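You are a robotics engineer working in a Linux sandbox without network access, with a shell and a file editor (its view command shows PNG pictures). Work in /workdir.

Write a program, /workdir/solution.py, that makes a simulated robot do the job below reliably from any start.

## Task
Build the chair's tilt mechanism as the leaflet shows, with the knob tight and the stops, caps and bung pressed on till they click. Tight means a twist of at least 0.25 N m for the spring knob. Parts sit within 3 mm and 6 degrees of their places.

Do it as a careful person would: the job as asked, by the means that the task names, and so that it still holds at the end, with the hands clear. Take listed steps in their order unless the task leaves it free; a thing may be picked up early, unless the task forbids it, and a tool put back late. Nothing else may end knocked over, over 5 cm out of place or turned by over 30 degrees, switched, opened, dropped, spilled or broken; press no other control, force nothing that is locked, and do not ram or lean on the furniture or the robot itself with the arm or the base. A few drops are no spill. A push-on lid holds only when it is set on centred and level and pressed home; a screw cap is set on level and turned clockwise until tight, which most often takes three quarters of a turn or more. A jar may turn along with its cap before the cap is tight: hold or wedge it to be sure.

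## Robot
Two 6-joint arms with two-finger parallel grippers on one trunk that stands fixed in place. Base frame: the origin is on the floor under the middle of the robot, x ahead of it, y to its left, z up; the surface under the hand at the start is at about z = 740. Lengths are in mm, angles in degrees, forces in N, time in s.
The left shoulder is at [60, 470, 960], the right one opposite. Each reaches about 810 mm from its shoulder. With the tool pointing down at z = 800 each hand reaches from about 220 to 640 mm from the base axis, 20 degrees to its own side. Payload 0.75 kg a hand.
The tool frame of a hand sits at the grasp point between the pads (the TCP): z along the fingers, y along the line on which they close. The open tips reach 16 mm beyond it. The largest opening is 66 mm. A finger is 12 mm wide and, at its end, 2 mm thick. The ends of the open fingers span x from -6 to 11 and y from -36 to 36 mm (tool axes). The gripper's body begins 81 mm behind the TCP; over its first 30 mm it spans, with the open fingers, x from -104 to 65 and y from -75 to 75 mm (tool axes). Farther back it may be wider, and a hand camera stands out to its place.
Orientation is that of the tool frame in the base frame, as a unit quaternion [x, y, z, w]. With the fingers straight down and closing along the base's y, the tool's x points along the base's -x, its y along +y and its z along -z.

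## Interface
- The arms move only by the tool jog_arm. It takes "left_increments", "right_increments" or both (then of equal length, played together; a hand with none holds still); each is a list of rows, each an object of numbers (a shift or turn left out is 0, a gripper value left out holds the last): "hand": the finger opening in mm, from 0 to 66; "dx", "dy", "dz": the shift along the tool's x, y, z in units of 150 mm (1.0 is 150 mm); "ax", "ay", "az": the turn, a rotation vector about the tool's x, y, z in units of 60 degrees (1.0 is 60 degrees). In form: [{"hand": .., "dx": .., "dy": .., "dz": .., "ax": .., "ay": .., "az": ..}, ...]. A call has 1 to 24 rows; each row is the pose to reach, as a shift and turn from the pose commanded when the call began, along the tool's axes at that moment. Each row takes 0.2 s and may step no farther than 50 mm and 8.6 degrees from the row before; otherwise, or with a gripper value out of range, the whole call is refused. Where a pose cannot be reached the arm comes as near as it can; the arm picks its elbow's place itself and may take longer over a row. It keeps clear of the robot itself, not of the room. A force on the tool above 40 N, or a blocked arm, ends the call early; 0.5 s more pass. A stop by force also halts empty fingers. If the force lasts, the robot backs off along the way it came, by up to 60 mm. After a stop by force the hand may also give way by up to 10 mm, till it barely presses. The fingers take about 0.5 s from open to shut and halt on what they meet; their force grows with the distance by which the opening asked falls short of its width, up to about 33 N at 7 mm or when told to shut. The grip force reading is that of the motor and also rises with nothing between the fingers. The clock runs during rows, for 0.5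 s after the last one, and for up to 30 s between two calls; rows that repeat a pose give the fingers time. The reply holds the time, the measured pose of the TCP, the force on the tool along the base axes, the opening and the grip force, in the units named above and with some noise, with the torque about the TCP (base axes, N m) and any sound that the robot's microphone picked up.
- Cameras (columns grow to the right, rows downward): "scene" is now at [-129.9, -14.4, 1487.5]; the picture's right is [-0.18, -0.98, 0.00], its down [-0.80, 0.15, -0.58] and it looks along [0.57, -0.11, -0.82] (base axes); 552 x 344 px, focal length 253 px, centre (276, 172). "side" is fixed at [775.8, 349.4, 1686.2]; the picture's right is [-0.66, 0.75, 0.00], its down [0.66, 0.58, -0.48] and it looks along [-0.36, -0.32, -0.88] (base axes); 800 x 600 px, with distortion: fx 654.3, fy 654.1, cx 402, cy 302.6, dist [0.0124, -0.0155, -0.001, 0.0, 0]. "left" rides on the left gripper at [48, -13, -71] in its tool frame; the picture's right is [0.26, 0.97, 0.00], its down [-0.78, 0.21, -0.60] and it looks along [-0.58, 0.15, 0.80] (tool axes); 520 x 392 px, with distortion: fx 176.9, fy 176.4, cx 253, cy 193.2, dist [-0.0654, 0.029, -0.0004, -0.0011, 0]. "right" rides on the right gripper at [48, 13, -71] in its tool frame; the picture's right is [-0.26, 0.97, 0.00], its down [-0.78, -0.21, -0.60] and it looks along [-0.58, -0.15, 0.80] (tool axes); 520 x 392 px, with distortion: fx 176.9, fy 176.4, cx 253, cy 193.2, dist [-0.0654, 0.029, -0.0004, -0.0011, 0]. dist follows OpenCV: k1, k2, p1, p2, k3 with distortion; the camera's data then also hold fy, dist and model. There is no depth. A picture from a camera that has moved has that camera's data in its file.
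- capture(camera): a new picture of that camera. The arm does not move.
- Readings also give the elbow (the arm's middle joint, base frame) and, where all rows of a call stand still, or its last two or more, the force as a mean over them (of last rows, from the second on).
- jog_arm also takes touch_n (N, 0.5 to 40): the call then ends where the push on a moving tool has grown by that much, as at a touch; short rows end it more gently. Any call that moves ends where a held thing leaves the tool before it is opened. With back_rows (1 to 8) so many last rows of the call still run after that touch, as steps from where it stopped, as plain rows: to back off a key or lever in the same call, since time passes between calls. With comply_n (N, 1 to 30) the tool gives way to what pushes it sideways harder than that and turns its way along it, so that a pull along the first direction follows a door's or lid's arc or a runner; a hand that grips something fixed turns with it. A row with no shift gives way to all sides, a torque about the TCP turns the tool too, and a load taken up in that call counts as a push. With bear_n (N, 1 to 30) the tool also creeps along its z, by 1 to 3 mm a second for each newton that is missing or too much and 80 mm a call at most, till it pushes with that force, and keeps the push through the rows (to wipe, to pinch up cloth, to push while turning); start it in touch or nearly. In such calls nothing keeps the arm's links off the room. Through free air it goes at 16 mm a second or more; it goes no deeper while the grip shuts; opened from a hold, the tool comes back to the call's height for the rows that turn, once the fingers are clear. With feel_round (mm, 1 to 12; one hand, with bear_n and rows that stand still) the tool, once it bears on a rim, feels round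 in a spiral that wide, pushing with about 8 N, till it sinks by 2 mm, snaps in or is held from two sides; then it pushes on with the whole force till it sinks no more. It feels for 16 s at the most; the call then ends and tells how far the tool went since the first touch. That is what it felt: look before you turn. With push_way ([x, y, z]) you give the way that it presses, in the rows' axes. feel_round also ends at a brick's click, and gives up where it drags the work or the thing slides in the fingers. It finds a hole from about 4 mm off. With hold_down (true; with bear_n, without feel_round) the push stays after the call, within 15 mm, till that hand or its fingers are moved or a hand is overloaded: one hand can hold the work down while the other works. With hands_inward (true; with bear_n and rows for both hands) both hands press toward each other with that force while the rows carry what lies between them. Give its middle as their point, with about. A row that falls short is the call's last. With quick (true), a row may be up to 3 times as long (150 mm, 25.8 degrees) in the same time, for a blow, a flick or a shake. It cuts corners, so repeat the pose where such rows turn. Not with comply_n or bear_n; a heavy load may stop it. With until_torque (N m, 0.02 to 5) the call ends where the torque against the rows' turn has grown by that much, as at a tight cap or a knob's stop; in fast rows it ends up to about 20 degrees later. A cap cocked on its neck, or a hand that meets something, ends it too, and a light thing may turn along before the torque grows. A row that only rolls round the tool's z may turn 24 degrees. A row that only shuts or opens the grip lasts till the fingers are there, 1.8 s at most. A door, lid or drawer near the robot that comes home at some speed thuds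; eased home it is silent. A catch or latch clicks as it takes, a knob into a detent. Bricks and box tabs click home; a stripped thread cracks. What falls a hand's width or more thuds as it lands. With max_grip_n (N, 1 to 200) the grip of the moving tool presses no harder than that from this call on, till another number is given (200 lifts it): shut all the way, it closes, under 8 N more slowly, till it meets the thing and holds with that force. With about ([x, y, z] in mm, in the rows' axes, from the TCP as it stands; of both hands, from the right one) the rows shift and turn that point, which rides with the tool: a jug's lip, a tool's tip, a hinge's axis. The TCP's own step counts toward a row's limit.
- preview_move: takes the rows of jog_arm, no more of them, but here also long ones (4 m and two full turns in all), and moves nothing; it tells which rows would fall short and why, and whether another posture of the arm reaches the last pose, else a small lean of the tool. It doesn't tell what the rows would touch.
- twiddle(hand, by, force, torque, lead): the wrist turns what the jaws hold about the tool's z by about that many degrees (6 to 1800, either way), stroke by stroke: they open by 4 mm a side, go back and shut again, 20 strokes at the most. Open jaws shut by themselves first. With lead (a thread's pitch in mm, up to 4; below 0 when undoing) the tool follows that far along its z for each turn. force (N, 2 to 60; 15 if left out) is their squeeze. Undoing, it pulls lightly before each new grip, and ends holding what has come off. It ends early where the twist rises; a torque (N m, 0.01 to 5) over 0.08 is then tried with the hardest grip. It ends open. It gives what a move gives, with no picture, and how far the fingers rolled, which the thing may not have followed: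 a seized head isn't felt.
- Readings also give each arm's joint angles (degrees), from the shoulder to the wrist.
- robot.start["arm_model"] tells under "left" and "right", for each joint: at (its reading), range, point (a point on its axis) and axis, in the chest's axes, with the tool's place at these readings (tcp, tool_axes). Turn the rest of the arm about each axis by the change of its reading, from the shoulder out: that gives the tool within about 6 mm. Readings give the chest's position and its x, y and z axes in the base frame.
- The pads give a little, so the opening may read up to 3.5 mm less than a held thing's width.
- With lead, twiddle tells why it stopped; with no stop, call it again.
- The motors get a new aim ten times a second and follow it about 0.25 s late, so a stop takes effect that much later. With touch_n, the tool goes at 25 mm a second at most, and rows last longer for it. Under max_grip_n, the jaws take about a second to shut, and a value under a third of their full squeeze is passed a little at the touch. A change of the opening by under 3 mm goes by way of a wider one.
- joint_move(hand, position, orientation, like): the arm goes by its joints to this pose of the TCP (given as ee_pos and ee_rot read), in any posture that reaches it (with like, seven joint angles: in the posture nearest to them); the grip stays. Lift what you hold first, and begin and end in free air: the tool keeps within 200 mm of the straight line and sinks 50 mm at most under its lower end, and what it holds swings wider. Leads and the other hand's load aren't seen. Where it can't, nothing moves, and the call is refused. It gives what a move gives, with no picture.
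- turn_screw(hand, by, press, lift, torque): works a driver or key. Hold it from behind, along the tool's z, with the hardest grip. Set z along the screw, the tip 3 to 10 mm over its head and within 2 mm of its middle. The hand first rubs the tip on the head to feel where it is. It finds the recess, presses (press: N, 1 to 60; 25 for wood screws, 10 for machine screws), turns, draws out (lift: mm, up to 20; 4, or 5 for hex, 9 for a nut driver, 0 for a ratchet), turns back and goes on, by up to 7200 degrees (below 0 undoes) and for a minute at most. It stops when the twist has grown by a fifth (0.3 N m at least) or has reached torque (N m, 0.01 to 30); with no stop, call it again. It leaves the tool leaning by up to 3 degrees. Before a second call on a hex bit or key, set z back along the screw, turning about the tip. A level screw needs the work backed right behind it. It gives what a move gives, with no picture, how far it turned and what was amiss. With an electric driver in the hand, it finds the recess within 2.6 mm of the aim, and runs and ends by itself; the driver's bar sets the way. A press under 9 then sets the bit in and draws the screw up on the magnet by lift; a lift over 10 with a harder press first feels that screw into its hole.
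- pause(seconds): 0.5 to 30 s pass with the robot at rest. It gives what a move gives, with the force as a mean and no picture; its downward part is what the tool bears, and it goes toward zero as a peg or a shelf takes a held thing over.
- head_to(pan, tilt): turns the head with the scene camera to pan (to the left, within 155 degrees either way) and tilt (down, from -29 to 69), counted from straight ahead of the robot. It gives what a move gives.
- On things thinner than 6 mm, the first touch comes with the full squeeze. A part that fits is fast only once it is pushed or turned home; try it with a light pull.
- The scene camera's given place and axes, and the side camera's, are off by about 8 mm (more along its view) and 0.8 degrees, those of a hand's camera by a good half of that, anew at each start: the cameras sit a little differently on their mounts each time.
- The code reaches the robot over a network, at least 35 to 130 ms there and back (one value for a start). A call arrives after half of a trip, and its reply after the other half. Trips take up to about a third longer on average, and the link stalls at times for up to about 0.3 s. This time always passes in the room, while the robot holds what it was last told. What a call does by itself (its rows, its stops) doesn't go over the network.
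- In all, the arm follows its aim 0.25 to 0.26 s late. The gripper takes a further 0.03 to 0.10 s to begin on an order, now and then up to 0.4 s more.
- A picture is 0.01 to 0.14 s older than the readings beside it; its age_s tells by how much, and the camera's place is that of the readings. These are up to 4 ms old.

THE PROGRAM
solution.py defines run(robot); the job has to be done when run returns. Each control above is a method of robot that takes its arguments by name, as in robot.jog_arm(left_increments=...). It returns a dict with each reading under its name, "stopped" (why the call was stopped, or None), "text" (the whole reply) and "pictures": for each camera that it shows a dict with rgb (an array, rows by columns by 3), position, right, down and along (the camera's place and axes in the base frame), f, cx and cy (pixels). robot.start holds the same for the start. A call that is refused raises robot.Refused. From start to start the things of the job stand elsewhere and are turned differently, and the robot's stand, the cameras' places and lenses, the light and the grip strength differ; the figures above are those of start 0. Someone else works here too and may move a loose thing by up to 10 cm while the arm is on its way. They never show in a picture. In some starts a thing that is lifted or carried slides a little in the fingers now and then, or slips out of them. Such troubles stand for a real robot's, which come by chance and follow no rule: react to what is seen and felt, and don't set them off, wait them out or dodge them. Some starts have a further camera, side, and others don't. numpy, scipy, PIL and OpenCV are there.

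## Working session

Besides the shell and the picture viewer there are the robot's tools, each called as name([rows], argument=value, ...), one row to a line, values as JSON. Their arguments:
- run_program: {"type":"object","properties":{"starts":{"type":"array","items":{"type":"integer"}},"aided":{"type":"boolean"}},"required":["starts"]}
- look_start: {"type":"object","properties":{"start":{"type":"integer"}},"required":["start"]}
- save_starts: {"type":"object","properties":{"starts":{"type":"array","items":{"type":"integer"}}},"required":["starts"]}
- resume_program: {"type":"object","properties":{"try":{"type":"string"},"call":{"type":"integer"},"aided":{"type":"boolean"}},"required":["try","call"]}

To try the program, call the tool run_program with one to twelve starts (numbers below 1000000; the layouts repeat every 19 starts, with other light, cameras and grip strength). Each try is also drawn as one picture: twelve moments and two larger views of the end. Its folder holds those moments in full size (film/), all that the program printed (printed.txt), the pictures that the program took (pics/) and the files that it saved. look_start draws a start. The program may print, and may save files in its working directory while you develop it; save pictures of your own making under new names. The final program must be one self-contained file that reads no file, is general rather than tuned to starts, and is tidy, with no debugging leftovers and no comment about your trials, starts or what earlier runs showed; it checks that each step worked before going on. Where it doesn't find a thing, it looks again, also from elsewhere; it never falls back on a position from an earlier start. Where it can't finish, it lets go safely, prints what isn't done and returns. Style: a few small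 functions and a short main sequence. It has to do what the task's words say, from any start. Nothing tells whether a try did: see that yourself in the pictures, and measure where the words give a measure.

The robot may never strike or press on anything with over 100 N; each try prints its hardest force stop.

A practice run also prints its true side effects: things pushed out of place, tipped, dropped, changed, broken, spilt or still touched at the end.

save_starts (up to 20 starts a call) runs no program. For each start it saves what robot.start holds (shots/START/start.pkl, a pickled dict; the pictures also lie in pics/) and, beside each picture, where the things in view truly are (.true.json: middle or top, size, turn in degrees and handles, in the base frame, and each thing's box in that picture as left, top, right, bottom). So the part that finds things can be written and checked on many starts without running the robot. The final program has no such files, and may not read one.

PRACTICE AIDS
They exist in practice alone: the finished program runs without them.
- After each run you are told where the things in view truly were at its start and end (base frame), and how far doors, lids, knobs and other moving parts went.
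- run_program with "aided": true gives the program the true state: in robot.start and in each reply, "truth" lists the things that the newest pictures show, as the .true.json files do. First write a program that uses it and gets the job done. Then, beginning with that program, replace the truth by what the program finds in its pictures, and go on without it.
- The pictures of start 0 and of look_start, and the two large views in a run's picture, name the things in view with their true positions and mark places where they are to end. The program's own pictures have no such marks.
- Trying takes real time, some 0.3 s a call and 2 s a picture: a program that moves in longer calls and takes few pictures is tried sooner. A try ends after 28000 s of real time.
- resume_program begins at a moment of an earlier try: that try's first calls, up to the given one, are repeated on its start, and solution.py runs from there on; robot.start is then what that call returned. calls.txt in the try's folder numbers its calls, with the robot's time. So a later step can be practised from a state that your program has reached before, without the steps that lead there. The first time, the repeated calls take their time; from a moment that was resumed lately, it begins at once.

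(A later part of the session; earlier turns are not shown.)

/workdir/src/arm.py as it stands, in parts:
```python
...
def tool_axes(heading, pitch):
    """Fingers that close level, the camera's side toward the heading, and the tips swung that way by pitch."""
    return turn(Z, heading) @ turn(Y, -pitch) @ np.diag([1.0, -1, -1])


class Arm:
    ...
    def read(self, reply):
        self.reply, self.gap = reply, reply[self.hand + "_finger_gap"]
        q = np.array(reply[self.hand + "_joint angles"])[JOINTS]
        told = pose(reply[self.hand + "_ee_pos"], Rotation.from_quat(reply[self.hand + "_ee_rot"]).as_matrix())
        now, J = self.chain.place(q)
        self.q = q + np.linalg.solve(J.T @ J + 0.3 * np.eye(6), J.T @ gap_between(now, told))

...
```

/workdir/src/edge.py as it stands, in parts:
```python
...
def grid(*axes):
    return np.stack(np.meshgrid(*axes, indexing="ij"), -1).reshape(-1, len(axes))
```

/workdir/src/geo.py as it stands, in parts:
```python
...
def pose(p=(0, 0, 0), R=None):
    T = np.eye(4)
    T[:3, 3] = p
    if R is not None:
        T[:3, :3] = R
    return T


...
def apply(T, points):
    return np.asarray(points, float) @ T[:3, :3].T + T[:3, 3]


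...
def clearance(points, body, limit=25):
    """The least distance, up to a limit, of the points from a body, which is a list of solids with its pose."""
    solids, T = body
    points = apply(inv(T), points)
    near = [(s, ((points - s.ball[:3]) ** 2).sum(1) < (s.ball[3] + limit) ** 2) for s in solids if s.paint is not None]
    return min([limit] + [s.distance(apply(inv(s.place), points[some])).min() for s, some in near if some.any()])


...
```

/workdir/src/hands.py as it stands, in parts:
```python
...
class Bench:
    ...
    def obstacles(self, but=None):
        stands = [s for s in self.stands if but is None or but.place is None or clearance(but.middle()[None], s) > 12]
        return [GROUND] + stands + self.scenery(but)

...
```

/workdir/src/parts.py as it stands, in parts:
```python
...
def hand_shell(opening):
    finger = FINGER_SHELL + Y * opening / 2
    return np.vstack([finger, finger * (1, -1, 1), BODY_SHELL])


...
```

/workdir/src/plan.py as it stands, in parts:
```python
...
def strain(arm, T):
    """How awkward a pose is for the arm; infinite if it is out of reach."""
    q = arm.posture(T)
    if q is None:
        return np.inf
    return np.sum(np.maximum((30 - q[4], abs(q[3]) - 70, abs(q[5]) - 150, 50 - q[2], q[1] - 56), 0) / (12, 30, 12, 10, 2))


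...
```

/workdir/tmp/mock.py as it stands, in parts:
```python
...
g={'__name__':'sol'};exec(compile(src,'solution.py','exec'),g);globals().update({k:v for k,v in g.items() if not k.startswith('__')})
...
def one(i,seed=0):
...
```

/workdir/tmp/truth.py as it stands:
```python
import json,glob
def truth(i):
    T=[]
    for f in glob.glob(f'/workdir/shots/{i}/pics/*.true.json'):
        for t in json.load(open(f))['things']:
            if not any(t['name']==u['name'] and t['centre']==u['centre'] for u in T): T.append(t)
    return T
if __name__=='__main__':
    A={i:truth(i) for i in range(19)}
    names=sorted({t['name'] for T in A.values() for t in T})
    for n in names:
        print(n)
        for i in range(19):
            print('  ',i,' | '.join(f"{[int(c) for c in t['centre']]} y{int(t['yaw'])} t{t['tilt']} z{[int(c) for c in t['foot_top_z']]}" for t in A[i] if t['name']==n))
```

```bash
cd /workdir; cat src/hands.py
```

```text
from plan import *


class Bench:
    """The arms, and what is known of the things on the table. Fitted parts have their places in the plate's frame."""

    def __init__(self, robot):
        self.robot, self.arms = robot, [Arm(robot, hand) for hand in ("left", "right")]
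        self.plate = self.table = self.site = self.last = None
        self.loose, self.fitted, self.stands, self.zone = [], [], [], []

    def work(self):
        return [(MODELS["plate"], self.plate)] + [(MODELS[p.name], self.plate @ p.place) for p in self.fitted]

    def things(self, but=None):
        return self.work() + [(MODELS[p.name], p.place) for p in self.loose if p is not but and p.place is not None]

    def scenery(self, but=None):
        return self.table.bodies + self.things(but)

    def obstacles(self, but=None):
        stands = [s for s in self.stands if but is None or but.place is None or clearance(but.middle()[None], s) > 12]
        return [GROUND] + stands + self.scenery(but)

    def other(self, arm):
        return self.arms[arm is self.arms[0]]

    def nearest(self, point):
        """The arms, the one nearer to the point first."""
        return sorted(self.arms, key=lambda arm: arm.distance(point))

    def relock(self, arm, view, held=()):
        """Finds the plate anew in a picture, near where it was or else farther off."""
        other, C, found = self.other(arm), inv(view.place), []
        fixed = view.seen([*held, (hand_model(other.gap), other.true())])
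        level = flat(*self.plate[:2, 3], heading_of(self.plate[:, 0]), TABLE)

        def others(T):
            return fixed + [(MODELS[p.name], T @ p.place) for p in self.fitted]

        for doubt, step, twist in ((6, 3, 3), (32, 4, 20), (110, 6, 28)):
            steps = np.arange(-doubt, doubt + 0.1, step)
            moves = C @ level @ np.array([flat(*g) for g in grid(steps, steps, np.linspace(-twist, twist, 5 if twist < 5 else 15))])
            T = moves[np.argmax(scan(view, (MODELS["plate"], C @ level), others(C @ level), moves, step, 2 * step))]
            x, _, ((good, count),) = fit([(view, MODELS["plate"], lambda x: T @ to_pose(x), lambda x: others(T @ to_pose(x)))],
                                         (6, 6, 1.5, 0.6, 0.6, 3), (12, 8, 5, 3, 2, 2)[doubt < 10:])
            found.append((good / (count + 10), view.place @ T @ to_pose(x)))
            say('   plate', to_vector(inv(level) @ found[-1][1]), good, count)
            if found[-1][0] > 0.66:
                break
        share, plate = max(found, key=lambda f: f[0] - 0.1 * (f is not found[0]))
        if share < 0.4:
            raise Trouble("the plate is not to be seen")
        self.plate = plate


def noted(arm, view, items): #dbg
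    C = inv(view.place) #dbg
    arm.robot.notes.append((arm.robot.n - 1, arm.hand, arm.mount, view.gap, [(n, C @ T) for n, T in items])) #dbg


class Brace:
    """Shut fingers that hold the plate down."""

    def __init__(self, bench, arm, spots, keep_off):
        bodies, self.arm = bench.obstacles() + keep_off, arm

        def cost(spot, heading, pitch):
            T = fingertip_pose(apply(bench.plate, spot), heading, pitch)
            cost = strain(arm, T) + strain(arm, pose(70 * Z) @ T) + abs(pitch) / 10
            return cost if cost == np.inf else cost + crowding(pose(5 * Z) @ T, 10, bodies)

        least, spot, heading, pitch = min((cost(s, h, p), s, h, p) for s in spots for h in range(0, 360, 30) for p in range(-30, 45, 15))
        say('brace', arm.hand, round(least, 1), spot, heading, pitch)
        if least == np.inf:
            raise Trouble("the plate cannot be held down")
        arm.travel(fingertip_pose(apply(bench.plate, spot) + 70 * Z, heading, pitch), 0)
        bench.relock(arm, arm.look())
        T, arm.busy = fingertip_pose(apply(bench.plate, spot), heading, pitch), self
        arm.move(pose(10 * Z) @ T, within=2.5)
        arm.move(pose(-1.5 * Z) @ T, trust=0, step=4)
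        arm.push(-16 * Z, arm.q, (3.3, 0, 16), steps=5)

    def let_go(self):
        self.arm.relax()
        self.arm.busy = None
        self.arm.retreat(50 * Z)


class Hold:
    """A part in a hand, and the seat on the plate that it is brought to."""

    def __init__(self, bench, arm, part):
        self.bench, self.arm, self.part, self.kind = bench, arm, part, part.kind
        self.spot, self.seat, self.clicked = part.kind.spot, None, False

    def close(self, place):
        """Shuts the fingers on the part, which they draw to their middle."""
        held = inv(self.arm.true()) @ place
        spot = apply(held, self.spot) * (1, 0, 1)
        self.held = self.taken = pose(spot, frame(held[:3, 2] * (1, 0, 1), held[:3, 0])) @ pose(-self.spot)
        self.arm.grip(0)
        self.arm.jog([self.arm.aim] * 2)
        self.width, self.arm.busy = self.arm.gap, self

    def gripping(self):
        return 0.5 * self.kind.width < self.arm.gap < self.width + 5

    def let_go(self):
        self.arm.relax()
        self.arm.grip(min(max(self.width, self.kind.width) + 12, 66))
        self.arm.busy = None
        self.arm.retreat(-45 * self.arm.true()[:3, 2])

    def place(self):
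        return self.arm.true() @ self.held

    def goal(self):
        return self.bench.plate @ self.seat

    def offset(self):
        """Where the part is in the frame of its seat."""
        return (inv(self.goal()) @ self.place())[:3, 3]

    def tool(self, out, aside=(0, 0)):
        """The tool pose that has the part so far out of its seat."""
        return self.goal() @ pose((*aside, out)) @ inv(self.held)

    def sight(self):
        """Looks again at the plate and at the part in the fingers."""
        arm, bench, name = self.arm, self.bench, self.part.name
        view, tool = arm.look(), arm.true()
        if not self.gripping():
            raise Trouble("the %s has slipped out" % name)
        bench.relock(arm, view, [(MODELS[name], self.place())])
        about = pose(apply(tool @ self.taken, self.spot), tool[:3, :3])
        place = adjust(name, tool @ self.taken, [view], bench.work(), (1.2, 0.5, 1.2, 0.5, 1.0, 0.5), about)
        say('   held', *adjust.last, likeness(name, place, [view], bench.work()))
        self.held = inv(tool) @ place
        noted(arm, view, [(name, place), ('plate', bench.plate)] + [(p.name, bench.plate @ p.place) for p in bench.fitted])

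    def note(self, label): #dbg
        say('    ', label, self.offset(), [l[:60] for l in extra(self.arm.reply)], '#%d' % self.arm.robot.n) #dbg

    def offer(self, seat):
        """Brings the part before its seat, looking first from above and then from close by."""
        self.seat, out = seat, self.kind.entry + 12
        self.arm.travel(pose(max(860 - self.tool(out)[2, 3], 0) * Z) @ self.tool(out))
        self.sight()
        self.arm.move(self.tool(out))
        self.line_up(out - 6, (0, 0))
        self.sight()

    def line_up(self, out, aside):
        first = [self.arm.reach(self.tool(out + 2, self.offset()[:2]))]
        self.arm.land(self.tool(out, aside), -self.goal()[:3, 2], self.held[:3, 3], first)
        self.note('L')

    def urge(self, step, force, aside, sway=(0, 0)):
        """Aims a step farther in from where the part is, and adds a push along the way in."""
        axes = self.goal()[:3, :3]
        q = self.arm.reach(self.tool(self.offset()[2] - step, np.add(aside, sway)))
        self.arm.push(-force * axes[:, 2], q, apply(self.held, self.spot), axes @ (*sway, -step))
        self.clicked |= "snap" in self.arm.reply["text"]
        self.note('u%d' % force)
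        return self.offset()

    def drive(self, to, limit, least=2):
        """Slides the part in to a depth; where it sticks, pushes harder and wiggles. Returns its track."""
        track, force, step, stuck = [self.offset()], least, 2.5, 0
        line = track[0][:2]
        while track[-1][2] > to and force <= limit and not self.clicked:
            last = track[-1]
            sway = 1.2 * (stuck > 2) * turn(Z, 120 * stuck)[:2, 0]
            at = self.urge(min(step, max(last[2] - to + 0.5, 1.5)), force, (last[:2] + line) / 2, sway)
            line = line + 0.3 * (at[:2] - line) * (force > 0)
            if last[2] - at[2] > max(0.6 * step, 1.2):
                force, step, stuck = max(force - 2, least), min(1.5 * step + 1, 8 if least else 2.5), 0
            elif last[2] - at[2] > 0.6:
                force, step, stuck = max(force, 2), 1.5, 0
            else:
                force, step, stuck = force + (0.7 if 1 < stuck < 6 else 2), 1, stuck + 1
            track.append(at)
        return np.array(track)

    def enter(self, spread=1.3, tries=12):
        """Tries the likeliest spots till the part is past the rim that it first meets."""
        spots, ends, drift, edge = grid(*[np.arange(-5, 5.1, 0.25)] * 2), [], np.zeros(2), self.kind.entry
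        for _ in range(tries):
            chance = np.exp(-0.5 * ((spots / spread) ** 2).sum(1))
            for end in ends:
                sunk = end[-1, 2] < max(e[-1, 2] for e in ends) - 0.8
                near = np.exp(-np.linalg.norm(spots[:, None] - end[-1 if sunk else 0:, :2], axis=2).min(1) ** 4)
                chance *= 1 + (2 if sunk else -0.85) * near
            goal = spots[np.argmax(cv2.GaussianBlur(chance.reshape(41, 41), (0, 0), 3))]
            self.line_up(edge + 2.5, goal - drift)
            track = self.drive(edge - 4.5, 6.5, 0)
            if self.clicked or (track[-1, 2] <= edge - 4.5 and np.linalg.norm(track[-1, :2]) < 5):
                return
            ends.append(track[track[:, 2] < track[-1, 2] + 1])
            drift += 0.4 * np.clip(ends[-1][0, :2] - goal, -2, 2)
        raise Trouble("the %s does not go in" % self.part.name)

    def shift_grip(self, spot):
        """Lets the rod lie in its hole and takes it again farther back."""
        self.arm.relax()
        self.arm.grip(34)
        place = self.place()
        self.arm.move(pose(place[:3, :3] @ (spot - self.spot)) @ self.arm.true(), within=1.2, step=10)
        self.spot = spot
        self.close(place)

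    def resume(self):
        """Takes hold of the fitted part again."""
        self.arm.travel(self.tool(0) @ pose(-60 * Z), self.width + 14)
        self.bench.relock(self.arm, self.arm.look())
        self.arm.move(self.tool(0) @ pose(-12 * Z), within=2)
        self.arm.move(self.tool(0), within=1.5, step=5)
        self.close(self.goal())
        self.drive(-3, 4)

    def withdraw(self):
        """Draws the part out of the work, if it is in it."""
        if self.seat is not None and np.linalg.norm(self.offset()[:2]) < 12:
            self.arm.relax()
            self.arm.retreat(max(self.kind.entry + 10 - self.offset()[2], 1) * self.goal()[:3, 2])
        self.seat = None

    def set_down(self, place):
        """Lowers the part till it rests, and lets go."""
        T = place @ inv(self.held)
        self.arm.travel(pose(40 * Z) @ T)
        self.arm.move(pose(8 * Z) @ T, within=2.5, step=12)
        self.arm.move(pose(-2.5 * Z) @ T, trust=0, step=3)
        self.part.place = self.place()
        self.let_go()


def take(bench, part, plan):
    """Looks at the part twice on the way in, grips it and lifts it."""
    arm, name, kind, bodies = plan.arm, part.name, part.kind, bench.scenery(part)
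    say('take', name, arm.hand, round(plan.cost, 1), part.middle(), to_vector(plan.grasp))
    opening, sway, part.sure = min(kind.width + 12, 66), 1 if abs(part.place[2, 2]) > 0.99 or name in HOMES else 4, False
    arm.travel(part.place @ plan.grasp @ pose(-60 * Z), 66)
    views, moves = [arm.look()], shifts(15)
    place = moves[np.argmax(likeness(name, part.place, views, bodies, moves, 2))] @ part.place
    place = adjust(name, place, views, bodies, (4, 4, 1.5, sway, sway, 4))
    say('   first', apply(place, middle(name)) - part.middle(), *adjust.last, likeness(name, place, views, bodies))
    noted(arm, views[-1], [(name, place)])
    if likeness(name, place, views, bodies)[0] < 0.35:
        raise Trouble("the %s is not where it was" % name)
    arm.move(place @ plan.grasp @ pose(-30 * Z), opening, 2)
    views.append(arm.look())
    part.place = adjust(name, place, views, bodies, (4, 4, 3, sway, sway, 4))
    say('   second', *adjust.last, likeness(name, part.place, views, bodies))
    noted(arm, views[-1], [(name, part.place)])
    verify(bench, part)
    hold, T = Hold(bench, arm, part), part.place @ plan.grasp
    arm.move(T @ pose(-10 * Z), within=2)
    for higher in (0, 2):
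        arm.move(pose(higher * Z) @ T, within=1.5, step=5)
        hold.close(part.place)
        say('   grasp', to_vector(inv(T) @ arm.true()), arm.gap)
        if arm.gap < kind.width + 2:
            break
        arm.grip(opening)
    if abs(arm.gap - kind.width) > 3.5:
        hold.let_go()
        raise Trouble("the %s was not gripped well" % name)
    arm.retreat(35 * Z)
    return hold


def clear_hands(bench, arm):
    """Has both hands let go of the work, and sends the other one out of this one's way."""
    for each in bench.arms:
        if each.busy:
            each.busy.let_go()
    bench.other(arm).park()
```

```bash
cd /workdir; cat src/job.py
```

```text
from hands import *


def stand_under(name, place):
    low, high, up = corners(name).min(0), corners(name).max(0), np.argmax(place[2, :3])
    low[2] += 0.12 * high[2] * (high[2] > 100)
    low[up], high[up] = TRAY - HOMES[name], 0
    return [box(*zip(low, high), "wood")], place


def survey(bench):
    """Finds the plate, the trays and the parts."""
    bench.plate, views = calibrate(bench.robot, bench.arms)
    bench.table = Table(views)
    for name in ("rocker", "lever", "pin", "seat", "washer", "bush", "pin cap", "lever cap", "knob", "spring", "bung", "stop"):
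        count = sum(name == step[0] for step in STEPS)
        ways = (homes if name in HOMES else rests)(name, bench.table.trays)
        places = detect(name, views, ways, bench.table, bench.things(), count + 2)[:count]
        bench.loose += [Part(name, place, name in HOMES) for place in places] + [Part(name, None) for _ in range(count - len(places))]
        bench.stands += [stand_under(name, place) for place in places if name in HOMES]
    bench.site = choose_site(bench)
    say('edge', bench.table.edge, 'site', bench.site[:2, 3], 'trays', [t.place[:2, 3] for t in bench.table.trays])


def inspect(bench, part, spot):
    """Looks from close by and from two sides whether the part is at the spot. Returns the pictures."""
    def poses(arm, turned, pitch, height):
        T = pose(spot, tool_axes(arm.outward(spot) + 180 + turned, pitch)) @ pose(-height / np.cos(np.radians(pitch)) * Z)
        return [T @ pose(aside * Y) for aside in (-55, 0, 55)]

    def cost(arm, turned, pitch, height):
        cost = sum(strain(arm, T) for T in poses(arm, turned, pitch, height)) + abs(turned) / 20 + abs(pitch + 20) / 10 + height / 15
        return cost if cost == np.inf else cost + sum(crowding(T, 66, bodies) for T in poses(arm, turned, pitch, height))

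    bodies, trays, name = bench.obstacles(part), bench.table.trays, part.name
    options = [(arm, *rest) for arm in bench.nearest(spot) for rest in grid((0, -45, 45), (-20, -30, -40, -5, 10), (75, 115))]
    best = min(options, key=lambda option: cost(*option) + option[0].distance(spot) / 100)
    arm, (first, _, second) = best[0], poses(*best)
    clear_hands(bench, arm)
    arm.travel(first, 66)
    views = [arm.look()]
    arm.move(second)
    views.append(arm.look())
    ways = rests(name, trays) + (homes(name, trays) if name in HOMES else [])
    score, place = identify(name, spot[:2], views, ways, bench.table, bench.scenery(part), 13.5)
    say('inspect', name, arm.hand, best[1:], spot, round(score, 2), place is not None and (to_vector(place), part.kind.bore and bore_seen(name, place, views)))
    if place is not None: noted(arm, views[1], [(name, place)]) #dbg
    if score > 0.45:
        if part.kind.bore and bore_seen(name, place, views) < 0:
            place = place @ pose(2 * middle(name), turn(X, 180))
        part.place, part.sure = place, True
        verify(bench, part)
    return views


def look_round(bench, spot):
    """Pictures from above of the spot, or of the whole table if there is none."""
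    views = []
    for arm in bench.arms if spot is None else bench.nearest(spot)[:1]:
        clear_hands(bench, arm)
        views += sweep(arm) + tour(arm, bench.plate[:3, 3]) if spot is None else tour(arm, spot)
    return views


def locate(bench, part):
    """Makes sure of the part's pose; if it has gone, searches round about and then everywhere."""
    spot, trays = None if part.place is None else part.middle(), bench.table.trays
    for stage in range(2 * (spot is None), 4):
        if part.sure:
            return
        views = inspect(bench, part, spot) if stage == 0 else look_round(bench, spot if stage == 1 else None)
        ways = rests(part.name, trays) + (homes(part.name, trays) if part.name in HOMES else [])
        for guess in [] if part.sure else detect(part.name, views, ways, bench.table, bench.things(part), 4)[:stage + 1]:
            if not part.sure:
                inspect(bench, part, apply(guess, middle(part.name)))
    if not part.sure:
        part.place = None
        raise Trouble("the %s is not to be found" % part.name)


def free_places(bench, part, attitude, arms):
    """A few level places for the part that are clear of everything, the handiest for these arms first."""
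    table, points, found = bench.table, apply(attitude, skin(part.name)), []
    far = min(tray.place[0, 3] for tray in table.trays) + 120
    spots = grid(np.arange(table.edge + 45, far, 15), np.arange(-520, 521, 15), [0])
    costs = sum(np.maximum(np.abs(arm.distance(spots) - 440) - 50, 0) ** 2 / 50 for arm in arms)
    costs = costs + 0.15 * np.linalg.norm((spots - part.middle())[:, :2], axis=1) + np.maximum(table.edge + 110 - spots[:, 0], 0)
    bodies = bench.zone + bench.stands + bench.things(part)
    for spot in spots[np.argsort(costs)]:
        beyond = np.array([tray.outside(points + spot) for tray in table.trays])
        on_tray = beyond.max(1).min() < -15
        between = beyond.min() > 25 and table.trays[1].place[1, 3] < spot[1] < table.trays[0].place[1, 3]
        place = pose(spot + (TRAY if on_tray else TABLE) * Z)
        if (on_tray or between) and all(np.linalg.norm(place - other) > 50 for other in found):
            if all(clearance(apply(place, points), body, 28) >= 28 for body in bodies):
                found.append(place)
        if len(found) == 3:
            break
    return [place @ attitude for place in found]


def lay_out(bench, part, next_arm=None):
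    """Moves the part to a free place, turned as far toward the way in which it is fitted as one grip allows."""
    name, arms, plans = part.name, bench.nearest(part.middle()), []
    level, side = part.kind.support is not None, (next_arm or arms[0]).side
    attitudes = [] if level else [resting(name, 0, -90)]
    attitudes += [resting(name, tilt, yaw * side) for tilt in part.kind.tilts if tilt % 180 for yaw in (-75, 75)]
    for rank, attitude in enumerate(attitudes):
        for arm in arms:
            for rest in free_places(bench, part, attitude, (arm, next_arm or arm)):
                if not any(plan.cost < 20 + 10 * rank for plan in plans):
                    plan = plan_laying(arm, part, rest, bench.obstacles(part))
                    say('   laying', rank, arm.hand, rest[:3, 3], plan and round(plan.cost, 1))
                    if plan:
                        plan.cost += 10 * rank
                        plans.append(plan)
    if not plans:
        part.sure = False
        raise Trouble("the %s cannot be taken" % name)
    plan = min(plans, key=lambda plan: plan.cost)
    clear_hands(bench, plan.arm)
    take(bench, part, plan).set_down(plan.goal)


def put_aside(hold):
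    """Sets the held part down on a free place, tilted as it is."""
    bench, arm, part, options = hold.bench, hold.arm, hold.part, []
    part.place = hold.place()
    for yaw in (0, 40, -40, 80, -80):
        R = turn(Z, yaw) @ part.place[:3, :3]
        attitude = pose((*(R @ -middle(part.name))[:2], -(corners(part.name) @ R[2]).min()), R)
        for place in free_places(bench, part, attitude, (arm,)):
            for higher in (0, 4, 8, 16):
                T = pose(higher * Z) @ place @ inv(hold.held)
                cost = strain(arm, T) + strain(arm, pose(40 * Z) @ T) + crowding(T, hold.width + 10, bench.obstacles(part))
                options.append((cost + higher + abs(yaw) / 40, pose(higher * Z) @ place))
    if not options:
        raise Trouble("there is no room for the %s" % part.name)
    hold.set_down(min(options, key=lambda option: option[0])[1])


def recover(bench):
    """After a mishap, has the hand that carried a part put it aside, or note where it fell."""
    for hold in [arm.busy for arm in bench.arms if isinstance(arm.busy, Hold) and arm.busy.part in bench.loose]:
        hold.arm.jog([hold.arm.aim] * 3)
        say('recover', hold.part.name, hold.arm.gap, hold.place()[:3, 3])
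        if hold.gripping():
            hold.withdraw()
            put_aside(hold)
        else:
            hold.part.place = pose((TRAY - hold.place()[2, 3]) * Z) @ hold.place()
            hold.let_go()


def corridors(plate):
    """The room that the hands need beside the plate for the pin and the lever."""
    return [([box(xs, np.add(y, (-25, 25)), (-20, 80), "")], plate) for xs, y in (((-130, 205), -10), ((-245, 130), -62))]


def choose_site(bench):
    """Where the plate is best worked on: well on the table, within reach, and with room for the rods."""
    ends = grid((-75, 75), np.linspace(-110, 110, 9), [6])
    rods = np.vstack([grid(np.arange(60, 206, 5), (-28, -10, 8), [22]), grid(np.arange(-245, -60, 5), (-80, -62, -44), [25])])

    def cost(site):
        stud = apply(site, STUD)
        gaps = [clearance(apply(site, ends), body) for body in bench.table.bodies]
        gaps.append(min([25] + [clearance(apply(site, rods), stand) for stand in bench.stands]))
        return (max(bench.nearest(stud)[0].distance(stud) - 535, 0) / 7 + max(bench.table.edge + 140 - site[0, 3], 0) / 12
                + abs(site[1, 3] + 30) / 60 + np.sum(10 * np.exp(-np.array(gaps) / 6)))

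    return min((flat(x, y, -90, TABLE) for x, y in grid(np.arange(bench.table.edge + 100, 450, 10), np.arange(-130, 80, 10))), key=cost)


def clear_way(bench, spots, turning):
    """Moves loose parts out of the plate's way over these spots, and out of the room that the work needs."""
    outline = grid((-80, 80), (-115, 115), (-20, 8))
    ways = [np.vstack([apply(a, outline), apply(b, outline)]) for a, b in zip(spots, spots[1:])]
    bench.zone = [([Block(points, "")], np.eye(4)) for points in ways] + corridors(spots[-1])
    bench.zone += [([box((-95, 95), (-125, 125), (-20, 80), "")], spots[-1])] + [([Rod(152, -20, 8, "", PIVOT * Y)], T) for T in turning]

    def in_the_way(part):
        return part.place is not None and any(clearance(apply(part.place, skin(part.name)), body) < 3 for body in bench.zone)

    for part in bench.loose:
        if part.name not in HOMES and in_the_way(part):
            locate(bench, part)
            if in_the_way(part):
                lay_out(bench, part)


def drag(bench, shift):
    """Slides the plate by one of its cheeks."""
    def tool(side, heading, pitch):
        return bench.plate @ pose((38.2 * side, -10, 13), tool_axes(heading, pitch)) @ pose((-3.3, 0, -11))

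    def cost(arm, *how):
        T = tool(*how)
        cost = sum(strain(arm, pose(at) @ T) for at in (0 * Z, 80 * Z, shift, shift + 80 * Z)) + abs(how[2]) / 10
        return cost if cost == np.inf else cost + crowding(T, 36, bench.obstacles())

    options = [(arm, *how) for arm in bench.arms for how in grid((-1, 1), (-90, 90), range(-40, 41, 10))]
    arm, *how = min(options, key=lambda option: cost(*option))
    say('drag', arm.hand, how, shift, round(cost(arm, *how), 1))
    if cost(arm, *how) == np.inf:
        raise Trouble("the plate is out of reach")
    clear_hands(bench, arm)
    before = bench.plate
    arm.travel(pose(80 * Z) @ tool(*how), 50)
    bench.relock(arm, arm.look())
    if np.linalg.norm(gap_between(before, bench.plate)) < 20:
        arm.move(pose(45 * Z) @ tool(*how), 36, 2)
        arm.move(tool(*how), within=1.5, step=10)
        arm.grip(0)
        held, end = inv(arm.true()) @ bench.plate, pose(shift + 2 * Z) @ arm.true()
        for _ in range(2):
            arm.move(end, step=10, trust=0.5)
        arm.relax()
        bench.plate = arm.true() @ held
        arm.grip(36)
        arm.retreat(80 * Z)
        bench.relock(arm, arm.look())


def spin(bench, by):
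    """Turns the plate with the open fingers as a spanner between its cheeks."""
    def tool(heading, turned=0, z=0):
        T = flat(*apply(bench.plate, PIVOT)[:2], heading_of(bench.plate[:, 0]) + turned, TABLE + 23 + z)
        return T @ pose(R=tool_axes(heading - 54 * np.sign(by), 0)) @ pose(-3.3 * X)

    def wrist(heading):
        q = arm.posture(tool(heading))
        return np.inf if q is None else max(abs(q[5]), abs(q[5] - by))

    arm = bench.nearest(apply(bench.plate, PIVOT))[0]
    by += 12 * np.sign(by)
    heading, before = min((90, 270), key=wrist), bench.plate
    say('spin', arm.hand, round(by), heading, wrist(heading))
    clear_hands(bench, arm)
    arm.travel(tool(heading, 0, 100), 36)
    bench.relock(arm, arm.look())
    if np.linalg.norm(gap_between(before, bench.plate)) < 20:
        arm.move(tool(heading, 0, 45), within=1.5)
        arm.move(tool(heading), step=10)
        arm.grip(66)
        by = np.clip(by, arm.q[5] - 165, arm.q[5] + 165)
        for turned in np.linspace(0, by, int(abs(by) / 45) + 2)[1:]:
            arm.move(tool(heading, turned), trust=0, step=10)
        by -= 14 * np.sign(by)
        arm.move(tool(heading, by), trust=0)
        arm.grip(36)
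        arm.retreat(100 * Z)
        bench.plate = bench.plate @ pose(PIVOT) @ flat(0, 0, by) @ pose(-PIVOT)
        bench.relock(arm, arm.look())


def place_plate(bench):
    """Slides and turns the plate to its site, with the stud away from the robot."""
    spots = np.array([bench.site[:3, 3] + more * Y for more in sorted(range(-120, 121, 10), key=abs)])
    room = np.min([tray.outside(spots) for tray in bench.table.trays], axis=0).clip(max=170)
    for _ in range(8):
        twist, pivot = wrapped(-90 - heading_of(bench.plate[:, 0])), apply(bench.plate, PIVOT * Y)
        far = abs(twist) > 30
        shift = ((spots[room.argmax()] if far else apply(bench.site, PIVOT * Y)) - pivot) * (1, 1, 0)
        shift *= np.linalg.norm(shift) > (20 if far else 12)
        there = pose(shift) @ bench.plate
        turned = there @ pose(PIVOT) @ flat(0, 0, twist) @ pose(-PIVOT)
        say('plate at', bench.plate[:2, 3], round(twist))
        if not shift.any() and abs(twist) < 7:
            return
        clear_way(bench, [bench.plate, there, turned, bench.site], [there] * int(far))
        if shift.any():
            drag(bench, shift)
        else:
            spin(bench, twist)
    raise Trouble("the plate does not come to its site")


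def make_ready(bench, part, seat):
    """A plan for fitting the part, which is first laid out more handily if need be."""
    for last in (False, False, True, True):
        locate(bench, part)
        goal, level = bench.plate @ seat, part.kind.support is not None
        arms = bench.nearest(apply(goal, 500 * level * Z))
        plans = [plan_fitting(arm, part, goal, bench.obstacles(part)) for arm in arms[:2 - level] if level or part.place[2, 2] > 0.99]
        say('plans', part.name, [plan and (plan.arm.hand, round(plan.cost, 1)) for plan in plans])
        plans = [plan for plan in plans if plan and (last or plan.cost < 25)]
        if plans:
            return min(plans, key=lambda plan: plan.cost)
        lay_out(bench, part, arms[0])
    raise Trouble("the %s cannot be brought to its place" % part.name)


def steady(bench, part, plan):
    """Has the other hand hold the plate down, hold the last part home, or keep away, as this part needs."""
    arm, other, support = plan.arm, bench.other(plan.arm), part.kind.support
    if support is None:
        return clear_hands(bench, arm)
    if arm.busy:
        arm.busy.let_go()
    if support == "brace" and not isinstance(other.busy, Brace):
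        clear_hands(bench, other)
        near = (inv(bench.plate) @ plan.goal)[1, 3] < -30
        spots = [(-62 * other.side, y, 4) for y in ((-35, -88) if near else (18, 25, 40))]
        Brace(bench, other, spots, [(hand_model(50), plan.goal @ plan.grasp), (MODELS[part.name], plan.goal)])
    if support == "back":
        if other.busy is not bench.last:
            clear_hands(bench, other)
            bench.last.resume()
        bench.last.urge(0.5, 3, bench.last.offset()[:2])


def push_home(hold):
    """Puts the part in and presses it home; a rod is taken anew half way."""
    kind = hold.kind
    hold.enter()
    if kind.stage:
        hold.drive(kind.stage[0], kind.force)
        hold.sight()
        if hold.offset()[2] > kind.stage[0] + 6:
            raise Trouble("the %s sticks" % hold.part.name)
        hold.shift_grip(kind.stage[1] * Z)
        hold.sight()
    hold.drive(-3, kind.force)
    hold.arm.relax()
    hold.sight()
    hold.note('seen')
    if not hold.clicked and hold.offset()[2] > 5:
        raise Trouble("the %s does not go home" % hold.part.name)


def start_thread(hold):
    """Sets the knob on the stud and turns it till the thread draws it in."""
    arm, entry = hold.arm, hold.kind.entry
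    for aside in ((0, 0), (2, 0), (-1, 2), (-1, -2)):
        hold.line_up(entry + 4, aside)
        before = hold.drive(entry - 5, hold.kind.force)[-1, 2]
        arm.roll(290, 20)
        hold.note('rolled')
        arm.push(3 * Z, arm.q)
        hold.note('pulled')
        arm.relax()
        if hold.offset()[2] < max(before, entry - 1) - 2:
            return
        arm.retreat(10 * Z)
        arm.roll(-290, 20)
        hold.sight()
    raise Trouble("the knob's thread does not take")


def tighten(hold):
    """Turns the knob stroke by stroke till it has twice withstood more twist than is asked for."""
    bench, arm, out, stops = hold.bench, hold.arm, hold.offset()[2], 0
    for _ in range(16):
        arm.grip(64)
        arm.roll(-150 - arm.q[5], 22)
        bench.fitted[-1].place = hold.seat @ pose(max(out, 0) * Z)
        bench.relock(arm, arm.look())
        grip = apply(bench.plate @ bench.fitted[-1].place, 31 * Z)
        arm.land(pose(grip, frame(-bench.plate[:3, 2], arm.true()[:3, 0])), -Z)
        arm.grip(0)
        before = arm.q[5]
        free = all(arm.roll(100, 12, until_torque=0.45) for _ in range(3))
        out -= (arm.q[5] - before) / 360 * 1.25
        say('stroke', round(arm.q[5] - before), free, arm.gap, round(out, 1), arm.reply[arm.hand + '_ft_torque'][2])
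        if not hold.gripping():
            raise Trouble("the knob has come off")
        stops = 0 if free else stops + 1
        if stops > 1 and arm.q[5] - before < 60:
            return
    raise Trouble("the knob does not get tight")


def fit_part(bench, name, seat, keep_hold):
    """One try at a step of the leaflet."""
    recover(bench)
    if len(bench.fitted) < 4:
        place_plate(bench)
    clear_way(bench, [bench.plate], [])
    side = apply(bench.plate @ seat, 300 * Z)
    part = min((p for p in bench.loose if p.name == name), key=lambda p: np.inf if p.place is None else np.linalg.norm(p.middle() - side))
    plan = make_ready(bench, part, seat)
    seat = inv(bench.plate) @ plan.goal
    if name == "knob":
        seat = seat @ flat(0, 0, plan.arm.posture(plan.goal @ plan.grasp)[5] + 140)
    steady(bench, part, plan)
    hold = take(bench, part, plan)
    hold.offer(seat)
    (start_thread if name == "knob" else push_home)(hold)
    bench.loose.remove(part)
    bench.fitted.append(Part(name, seat))
    bench.last = hold
    if name == "knob":
        tighten(hold)
    if not keep_hold:
        hold.let_go()
        view = hold.arm.look()
        bench.relock(hold.arm, view)
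        noted(hold.arm, view, [(name, bench.plate @ seat), ('plate', bench.plate)] + [(p.name, bench.plate @ p.place) for p in bench.fitted[:-1]])
        place = adjust(name, hold.goal(), [view], bench.work()[:-1], (0.7, 0.7, 4, 0.5, 0.5, 0.5), hold.goal())
        say('   seated', *adjust.last, likeness(name, place, [view], bench.work()[:-1]))
    verify(bench, bench.fitted[-1])
```

```bash
cd /workdir; cat src/dbg.py src/aid.py src/y2.py build.py tmp/mock.py
```

```text
from arm import *
import pickle, io, base64, zlib, time
np.set_printoptions(precision=2, suppress=True, linewidth=200)
RESUME = None


class Tap:
    """Logs every call."""
    def __init__(s, robot):
        s.r, s.start, s.Refused, s.log, s.n = robot, robot.start, robot.Refused, [], 0
        s.notes, s.seen, s.base = [], [], 0
        s.note(robot.start)
    def note(s, out):
        if out.get('truth'): s.seen = out['truth']
    def __getattr__(s, name):
        def call(**k):
            out = getattr(s.r, name)(**k)
            s.n += 1
            s.log.append((name, k, out if name == 'capture' else {a: b for a, b in out.items() if a != 'pictures'})); s.note(out)
            return out
        return call
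    def save(s):
        pickle.dump((s.start, s.log, s.base), open('log.pkl', 'wb'))
        pickle.dump(s.notes, open('notes.pkl', 'wb'))


def thing(truth, name, near=None):
    L = [t for t in truth if t['name'] == name]
    if near is not None: L.sort(key=lambda t: np.linalg.norm(np.array(t['centre'][:2]) - near[:2]))
    return L[0] if L else None



def extra(reply):
    return [l for l in reply['text'].split('\n') if l and not l.startswith(('left_', 'right_', 'chest', 'head pan', 'time_s', 'left joints', 'right joints', 'stops so far'))]


def checkpoint(tap, state, label=''):
    names = {id(v): k for k, v in globals().items() if isinstance(v, type)}
    class P(pickle.Pickler):
        def persistent_id(s, o):
            if o is tap: return 'robot'
            if isinstance(o, type) and id(o) in names: return names[id(o)]
            if isinstance(o, dict) and 'pictures' in o: return 'reply'
    b = io.BytesIO(); P(b).dump((tap.n, state))
    open('state_%d.pkl' % tap.n, 'wb').write(b.getvalue())
    say('CHECKPOINT', tap.n, label)


def restore(tap):
    class U(pickle.Unpickler):
        def persistent_load(s, k):
            return tap if k == 'robot' else tap.start if k == 'reply' else globals()[k]
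    tap.n, state = U(io.BytesIO(zlib.decompress(base64.b64decode(RESUME)))).load()
    tap.base = tap.n
    return state
from survey import *

NAMES = {'socket rocker': 'rocker', 'pivot bush': 'bush', 'pivot pin': 'pin', 'paddle lever': 'lever', 'spring seat': 'seat', 'tension spring': 'spring',
         'thrust washer': 'washer', 'tilt stop': 'stop', 'pin cap': 'pin cap', 'lever cap': 'lever cap', 'spring knob': 'knob', 'socket bung': 'bung'}


def from_truth(truth):
    out, yaws = [], {1: 0, -1: 0}
    for t in truth:
        if t['name'] == 'socket rocker' and t['centre'][1] > 150: yaws[1] = t['yaw']
        if t['name'] == 'spring seat' and t['centre'][1] < -150: yaws[-1] = t['yaw'] + 90
    for t in truth:
        n, c = NAMES.get(t['name']), np.array(t['centre'], float)
        if n is None: continue
        side = 1 if c[1] > 0 else -1
        if n == 'rocker': T = flat(*c[:2], t['yaw'], 774) @ pose(-17 * Y)
        elif t['tilt'] > 60:
            axis = turn(Z, yaws[side]) @ Y * side
            T = pose(c - axis * t['size'][2] / 2, frame(axis, Z))
        else: T = pose((*c[:2], t['foot_top_z'][0]))
        out.append(Part(n, T))
    return out
from aid import *
from job import *


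def verify(bench, part):
    truth = bench.robot.seen
    p = thing(truth, 'cheek plate')
    fitted = part in bench.fitted
    c = apply(bench.plate @ part.place if fitted else part.place, middle(part.name))
    L = [t for t in truth if NAMES.get(t['name']) == part.name]
    if not L: return
    t = min(L, key=lambda t: np.linalg.norm(c - t['centre']))
    if fitted and p:
        P = flat(*p['centre'][:2], p['yaw'], TABLE)
        say('   TRUE', part.name, apply(inv(P), t['centre']) - apply(part.place, middle(part.name)), 'yaw', wrapped(t['yaw'] - p['yaw']), 'tilt', t['tilt'], 'plate', p['centre'][:2], p['yaw'])
    else:
        say('   true', c - t['centre'], 'tilt', t['tilt'], round(np.degrees(np.arccos(np.clip(part.place[2, 2], -1, 1)))))


def run(robot):
    robot = Tap(robot)
    try:
        if RESUME:
            bench = restore(robot)['bench']
        else:
            bench = Bench(robot)
            for _ in range(3):
                try:
                    survey(bench)
                    break
                except Trouble as trouble:
                    say('TROUBLE', trouble)
            checkpoint(robot, dict(bench=bench), 'survey')
        fails = 0
        while len(bench.fitted) < UPTO and fails < FAILS:
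            k = len(bench.fitted)
            try:
                say('=====', k, STEPS[k][0], '#%d' % robot.n)
                fit_part(bench, *STEPS[k], k + 1 < len(STEPS) and KINDS[STEPS[k + 1][0]].support == "back")
                fails = 0
            except Trouble as trouble:
                say('TROUBLE', trouble, '#%d' % robot.n)
                fails += 1
            checkpoint(robot, dict(bench=bench), STEPS[k][0])
        for arm in bench.arms:
            clear_hands(bench, arm)
        print('fitted', len(bench.fitted))
    finally:
        robot.save()

UPTO, FAILS = 15, 4
"""build.py MAIN [RUN:CALL] [final]"""
import sys, re, base64, zlib
args = sys.argv[1:]
final = 'final' in args
res = [a for a in args if ':' in a]
extra = [a for a in args if ':' not in a and a != 'final']
mods = [m for m in 'geo edge parts arm dbg survey find plan hands job'.split() if not (final and m == 'dbg')]
import os
mods = [m for m in mods if os.path.exists(f'/workdir/src/{m}.py')] + extra
imports, body = [], []
for m in mods:
    keep = []
    for l in open(f'/workdir/src/{m}.py').read().split('\n'):
        if re.match(r'from \w+ import \*', l): continue
        if final and (re.match(r'\s*(say|noted|checkpoint|verify|\w+\.note)\(', l) or l.endswith('#dbg')): continue
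        if re.match(r'(import |from \S+ import )', l):
            if l not in imports: imports.append(l)
        elif l == 'RESUME = None' and res:
            run, call = res[0].split(':')
            keep.append('RESUME = %r' % base64.b64encode(zlib.compress(open(f'/workdir/runs/{run}/state_{call}.pkl', 'rb').read())).decode())
        else: keep.append(l)
    body.append('\n'.join(keep).strip('\n'))
head = open('/workdir/src/head.txt').read() if os.path.exists('/workdir/src/head.txt') else ''
open('/workdir/solution.py', 'w').write(head + '\n'.join(sorted(imports, key=lambda l: (l.startswith('from'), l))) + '\n\n' + '\n\n\n'.join(body) + '\n')
"""dry run of the plans on true layouts, no pictures"""
import sys,pickle,time,os
sys.path.insert(0,'/workdir');sys.path.insert(0,'/workdir/tmp')
src=open('/workdir/solution.py').read()
g={'__name__':'sol'};exec(compile(src,'solution.py','exec'),g);globals().update({k:v for k,v in g.items() if not k.startswith('__')})
from truth import truth
VERB=os.environ.get('V')
def say(*a):
    if VERB or a[0] in('TROUBLE',) or (isinstance(a[0],str) and a[0].split()[0:1] in(['plans'],['drag'],['spin'],['laying'],['edge'],['brace'],['HIT']) ): LOG.append(' '.join(str(x) for x in a))
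g['say']=say;g['verify']=g['noted']=g['checkpoint']=lambda *a:None;g['extra']=lambda r:[]
class R:
    n=0;Refused=KeyError
def jog(self,aims,grip=None,**o):
    R.n+=1;last=self.aim
    for a in aims:
        d=gap_between(self.chain.place(last)[0],self.chain.place(a)[0]);last=a
        assert np.linalg.norm(d[:3])<50 and (np.linalg.norm(d[3:])<8.6 or np.linalg.norm(d[:3])<1),d
        assert np.all(np.abs(a)[5]<178),a
        self.q=np.clip(self.q,a-SAG-PLAY,a-SAG+PLAY)
        pts=apply(self.true(),hand_shell(self.gap if grip is None or grip==0 else grip));other=B.other(self)
        near=[p for p in B.loose if p.place is not None and np.linalg.norm(p.middle()-self.true()[:3,3])<70]
        held=self.busy.part if isinstance(self.busy,Hold) else None
        bodies=[('table',GROUND),('hand',(hand_model(other.gap),other.true())),('plate',B.work()[0])]+[('tray',b) for b in B.table.bodies]+[(p.name,(MODELS[p.name],p.place)) for p in B.loose if p not in near and p is not held and p.place is not None]
        for n,b in bodies:
            c=clearance(pts,b)
            fn=[f.name for f in __import__('traceback').extract_stack() if f.filename=='solution.py'] if c<-2 else 0
            if c<(-2 if n!='hand' else -2) and not(n=='plate' and ('spin' in fn or 'drag' in fn or 'steady' in fn)): 
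                s='HIT %s %s %s'%(self.hand,n,fn[1:4])
                if s not in LOG: LOG.append(s)
    assert len(aims)<=24
    self.aim=np.array(aims[-1])
    if grip is not None:
        self.gap=grip
        if grip==0 and hasattr(R,'closing'): self.gap=R.closing
    self.reply={'text':'',self.hand+'_ft_torque':[0,0,0]}
    return 'until_torque' not in o
Arm.jog=jog
oc=Hold.close
def close(s,place): R.closing=s.kind.width;oc(s,place)
Hold.close=close
class V: place=np.eye(4)
Arm.look=lambda s:V();Bench.relock=lambda *a:None
g['likeness']=lambda n,p,v,b,m=np.eye(4)[None],w=1:1-np.linalg.norm(m[:,:3,3],axis=1)/100
def adj(n,p,*a,**k): return p
adj.last=();g['adjust']=adj
def ident(name,spot,*a):
    p=min((p for p in B.loose if p.name==name),key=lambda p:np.linalg.norm(p.middle()[:2]-spot))
    P=p.place;t=np.degrees(np.arccos(np.clip(P[2,2],-1,1)))
    if getattr(p,'laid',0):
        tilt=min(p.kind.tilts,key=lambda a:abs(a-t));c=p.middle();z=TRAY if any(tr.outside(c)<0 for tr in B.table.trays) else TABLE
        P=pose((*c[:2],z))@resting(name,tilt,heading_of(-P[:3,2]) if tilt%180 else heading_of(P[:,0]))
    return 1,P
g['identify']=ident;g['bore_seen']=lambda *a:1
od=Hold.set_down
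def sd(s,p): od(s,p);s.part.laid=1
Hold.set_down=sd
g['start_thread']=lambda h:(h.line_up(18,(0,0)),h.drive(9,4),h.arm.roll(290,20))
def tight(h):
    h.arm.grip(64);h.arm.roll(-150-h.arm.q[5],22);h.arm.roll(300,22)
g['tighten']=tight
def one(i,seed=0):
    global B,LOG
    LOG=[];t0=time.time();R.n=0;rng=np.random.default_rng(seed+i)
    R.start=pickle.load(open(f'/workdir/shots/{i}/start.pkl','rb'));T=truth(i);B=Bench(R)
    t=thing(T,'cheek plate');B.plate=flat(*t['centre'][:2],t['yaw'],TABLE)
    ro,pin,se=thing(T,'socket rocker'),thing(T,'pivot pin'),thing(T,'spring seat')
    B.table=Table.__new__(Table);B.table.trays=[]
    for side,c,yaw,off in((1,ro['centre'],ro['yaw'],(-122,0,0)),(-1,pin['centre'],se['yaw']+90,(117,3,0))):
        tr=Tray.__new__(Tray);tr.side,tr.half=side,np.divide(TRAYS[side],2);tr.place=flat(*c[:2],yaw,TABLE)@pose(off)
        tr.solids=[box(tr.half[0]*np.array((-1,1)),tr.half[1]*np.array((-1,1)),(0,12),'wood')];B.table.trays.append(tr)
    B.table.bodies=[(t.solids,t.place) for t in B.table.trays];B.table.edge=min(t.place[0,3]-t.half[0] for t in B.table.trays)-25
    B.loose=from_truth(T)
    for p in B.loose:
        if p.name in HOMES: p.sure=True;B.stands.append(stand_under(p.name,p.place))
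        else:
            t=thing(T,[k for k,v in NAMES.items() if v==p.name][0],p.middle())
            Rm=turn(Z,rng.uniform(0,360))@turn(Y,-t['tilt']);p.place=pose(t['centre']-Rm@middle(p.name),Rm)
    B.site=choose_site(B);say('edge',round(B.table.edge),'site',B.site[:2,3])
    for a in B.arms: a.park(66)
    fails=0
    while len(B.fitted)<15 and fails<2:
        k=len(B.fitted)
        try: fit_part(B,*STEPS[k],k+1<15 and KINDS[STEPS[k+1][0]].support=='back');fails=0
        except Trouble as e:
            import traceback;say('TROUBLE',k,e,[f.name for f in traceback.extract_tb(e.__traceback__)][2:]);fails+=1
    print('=====',i,'fitted',len(B.fitted),'calls',R.n,round(time.time()-t0),'s');print('\n'.join(LOG))
for i in sys.argv[1:]: one(int(i))
```

```bash
cd /workdir/tmp; cat > d1.py <<'E'
import sys
sys.argv=sys.argv[:1]
exec(open('mock.py').read())
def drag(bench, shift):
    def tool(side, heading, pitch):
        return bench.plate @ pose((38.2 * side, -10, 13), tool_axes(heading, pitch)) @ pose((-3.3, 0, -11))
    for arm in bench.arms:
        for how in grid((-1, 1), (-90, 90), range(-40, 41, 10)):
            T=tool(*how)
            s=[round(strain(arm, pose(at) @ T),1) for at in (0 * Z, 80 * Z, shift, shift + 80 * Z)]
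            if max(s)<np.inf: print(arm.hand,how,s,[round(clearance(apply(T,hand_shell(36)),b),1) for b in bench.obstacles()])
    raise SystemExit
g['drag']=drag
one(0)
E
OMP_NUM_THREADS=1 python d1.py
```

```text
right [ -1 -90  20] [np.float64(4.9), np.float64(2.2), np.float64(0.7), np.float64(0.7)] [np.float64(6.6), 25, 25, 25, 25, 25, 25, 25, 25, 25, 25, 25, np.float64(-1.1), 25, 25, 25, 25, 25, 25, 25, 25, 25, 25, 25, 25, 25, 25, 25]
right [ -1 -90  30] [np.float64(0.8), np.float64(0.0), np.float64(1.5), np.float64(0.6)] [np.float64(6.2), 25, 25, 25, 25, 25, 25, 25, 25, 25, 25, 25, np.float64(-1.8), 25, 25, 25, 25, 25, 25, 25, 25, 25, 25, 25, 25, 25, 25, 25]
right [ -1 -90  40] [np.float64(0.5), np.float64(0.0), np.float64(3.1), np.float64(1.5)] [np.float64(6.0), 25, 25, 25, 25, 25, 25, 25, 25, 25, 25, 25, np.float64(-1.8), 25, 25, 25, 25, 25, 25, 25, 25, 25, 25, 25, 25, 25, 25, 25]
right [ -1  90 -40] [np.float64(0.4), np.float64(0.0), np.float64(3.0), np.float64(1.4)] [np.float64(5.8), 25, 25, 25, 25, 25, 25, 25, 25, 25, 25, 25, np.float64(-2.1), 25, 25, 25, 25, 25, 25, 25, 25, 25, 25, 25, 25, 25, 25, 25]
right [ -1  90 -30] [np.float64(1.3), np.float64(0.0), np.float64(1.4), np.float64(0.5)] [np.float64(6.1), 25, 25, 25, 25, 25, 25, 25, 25, 25, 25, 25, np.float64(-2.1), 25, 25, 25, 25, 25, 25, 25, 25, 25, 25, 25, 25, 25, 25, 25]
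right [ -1  90 -20] [np.float64(6.2), np.float64(3.6), np.float64(0.2), np.float64(0.0)] [np.float64(6.5), 25, 25, 25, 25, 25, 25, 25, 25, 25, 25, 25, np.float64(-1.7), 25, 25, 25, 25, 25, 25, 25, 25, 25, 25, 25, 25, 25, 25, 25]
right [  1  90 -20] [np.float64(1.1), np.float64(0.0), np.float64(0.5), np.float64(0.0)] [np.float64(6.5), 25, 25, 25, 25, 25, 25, 25, 25, 25, 25, 25, np.float64(-1.7), 25, 25, 25, 25, 25, 25, 25, 25, 25, 25, 25, 25, 25, 25, 25]
```

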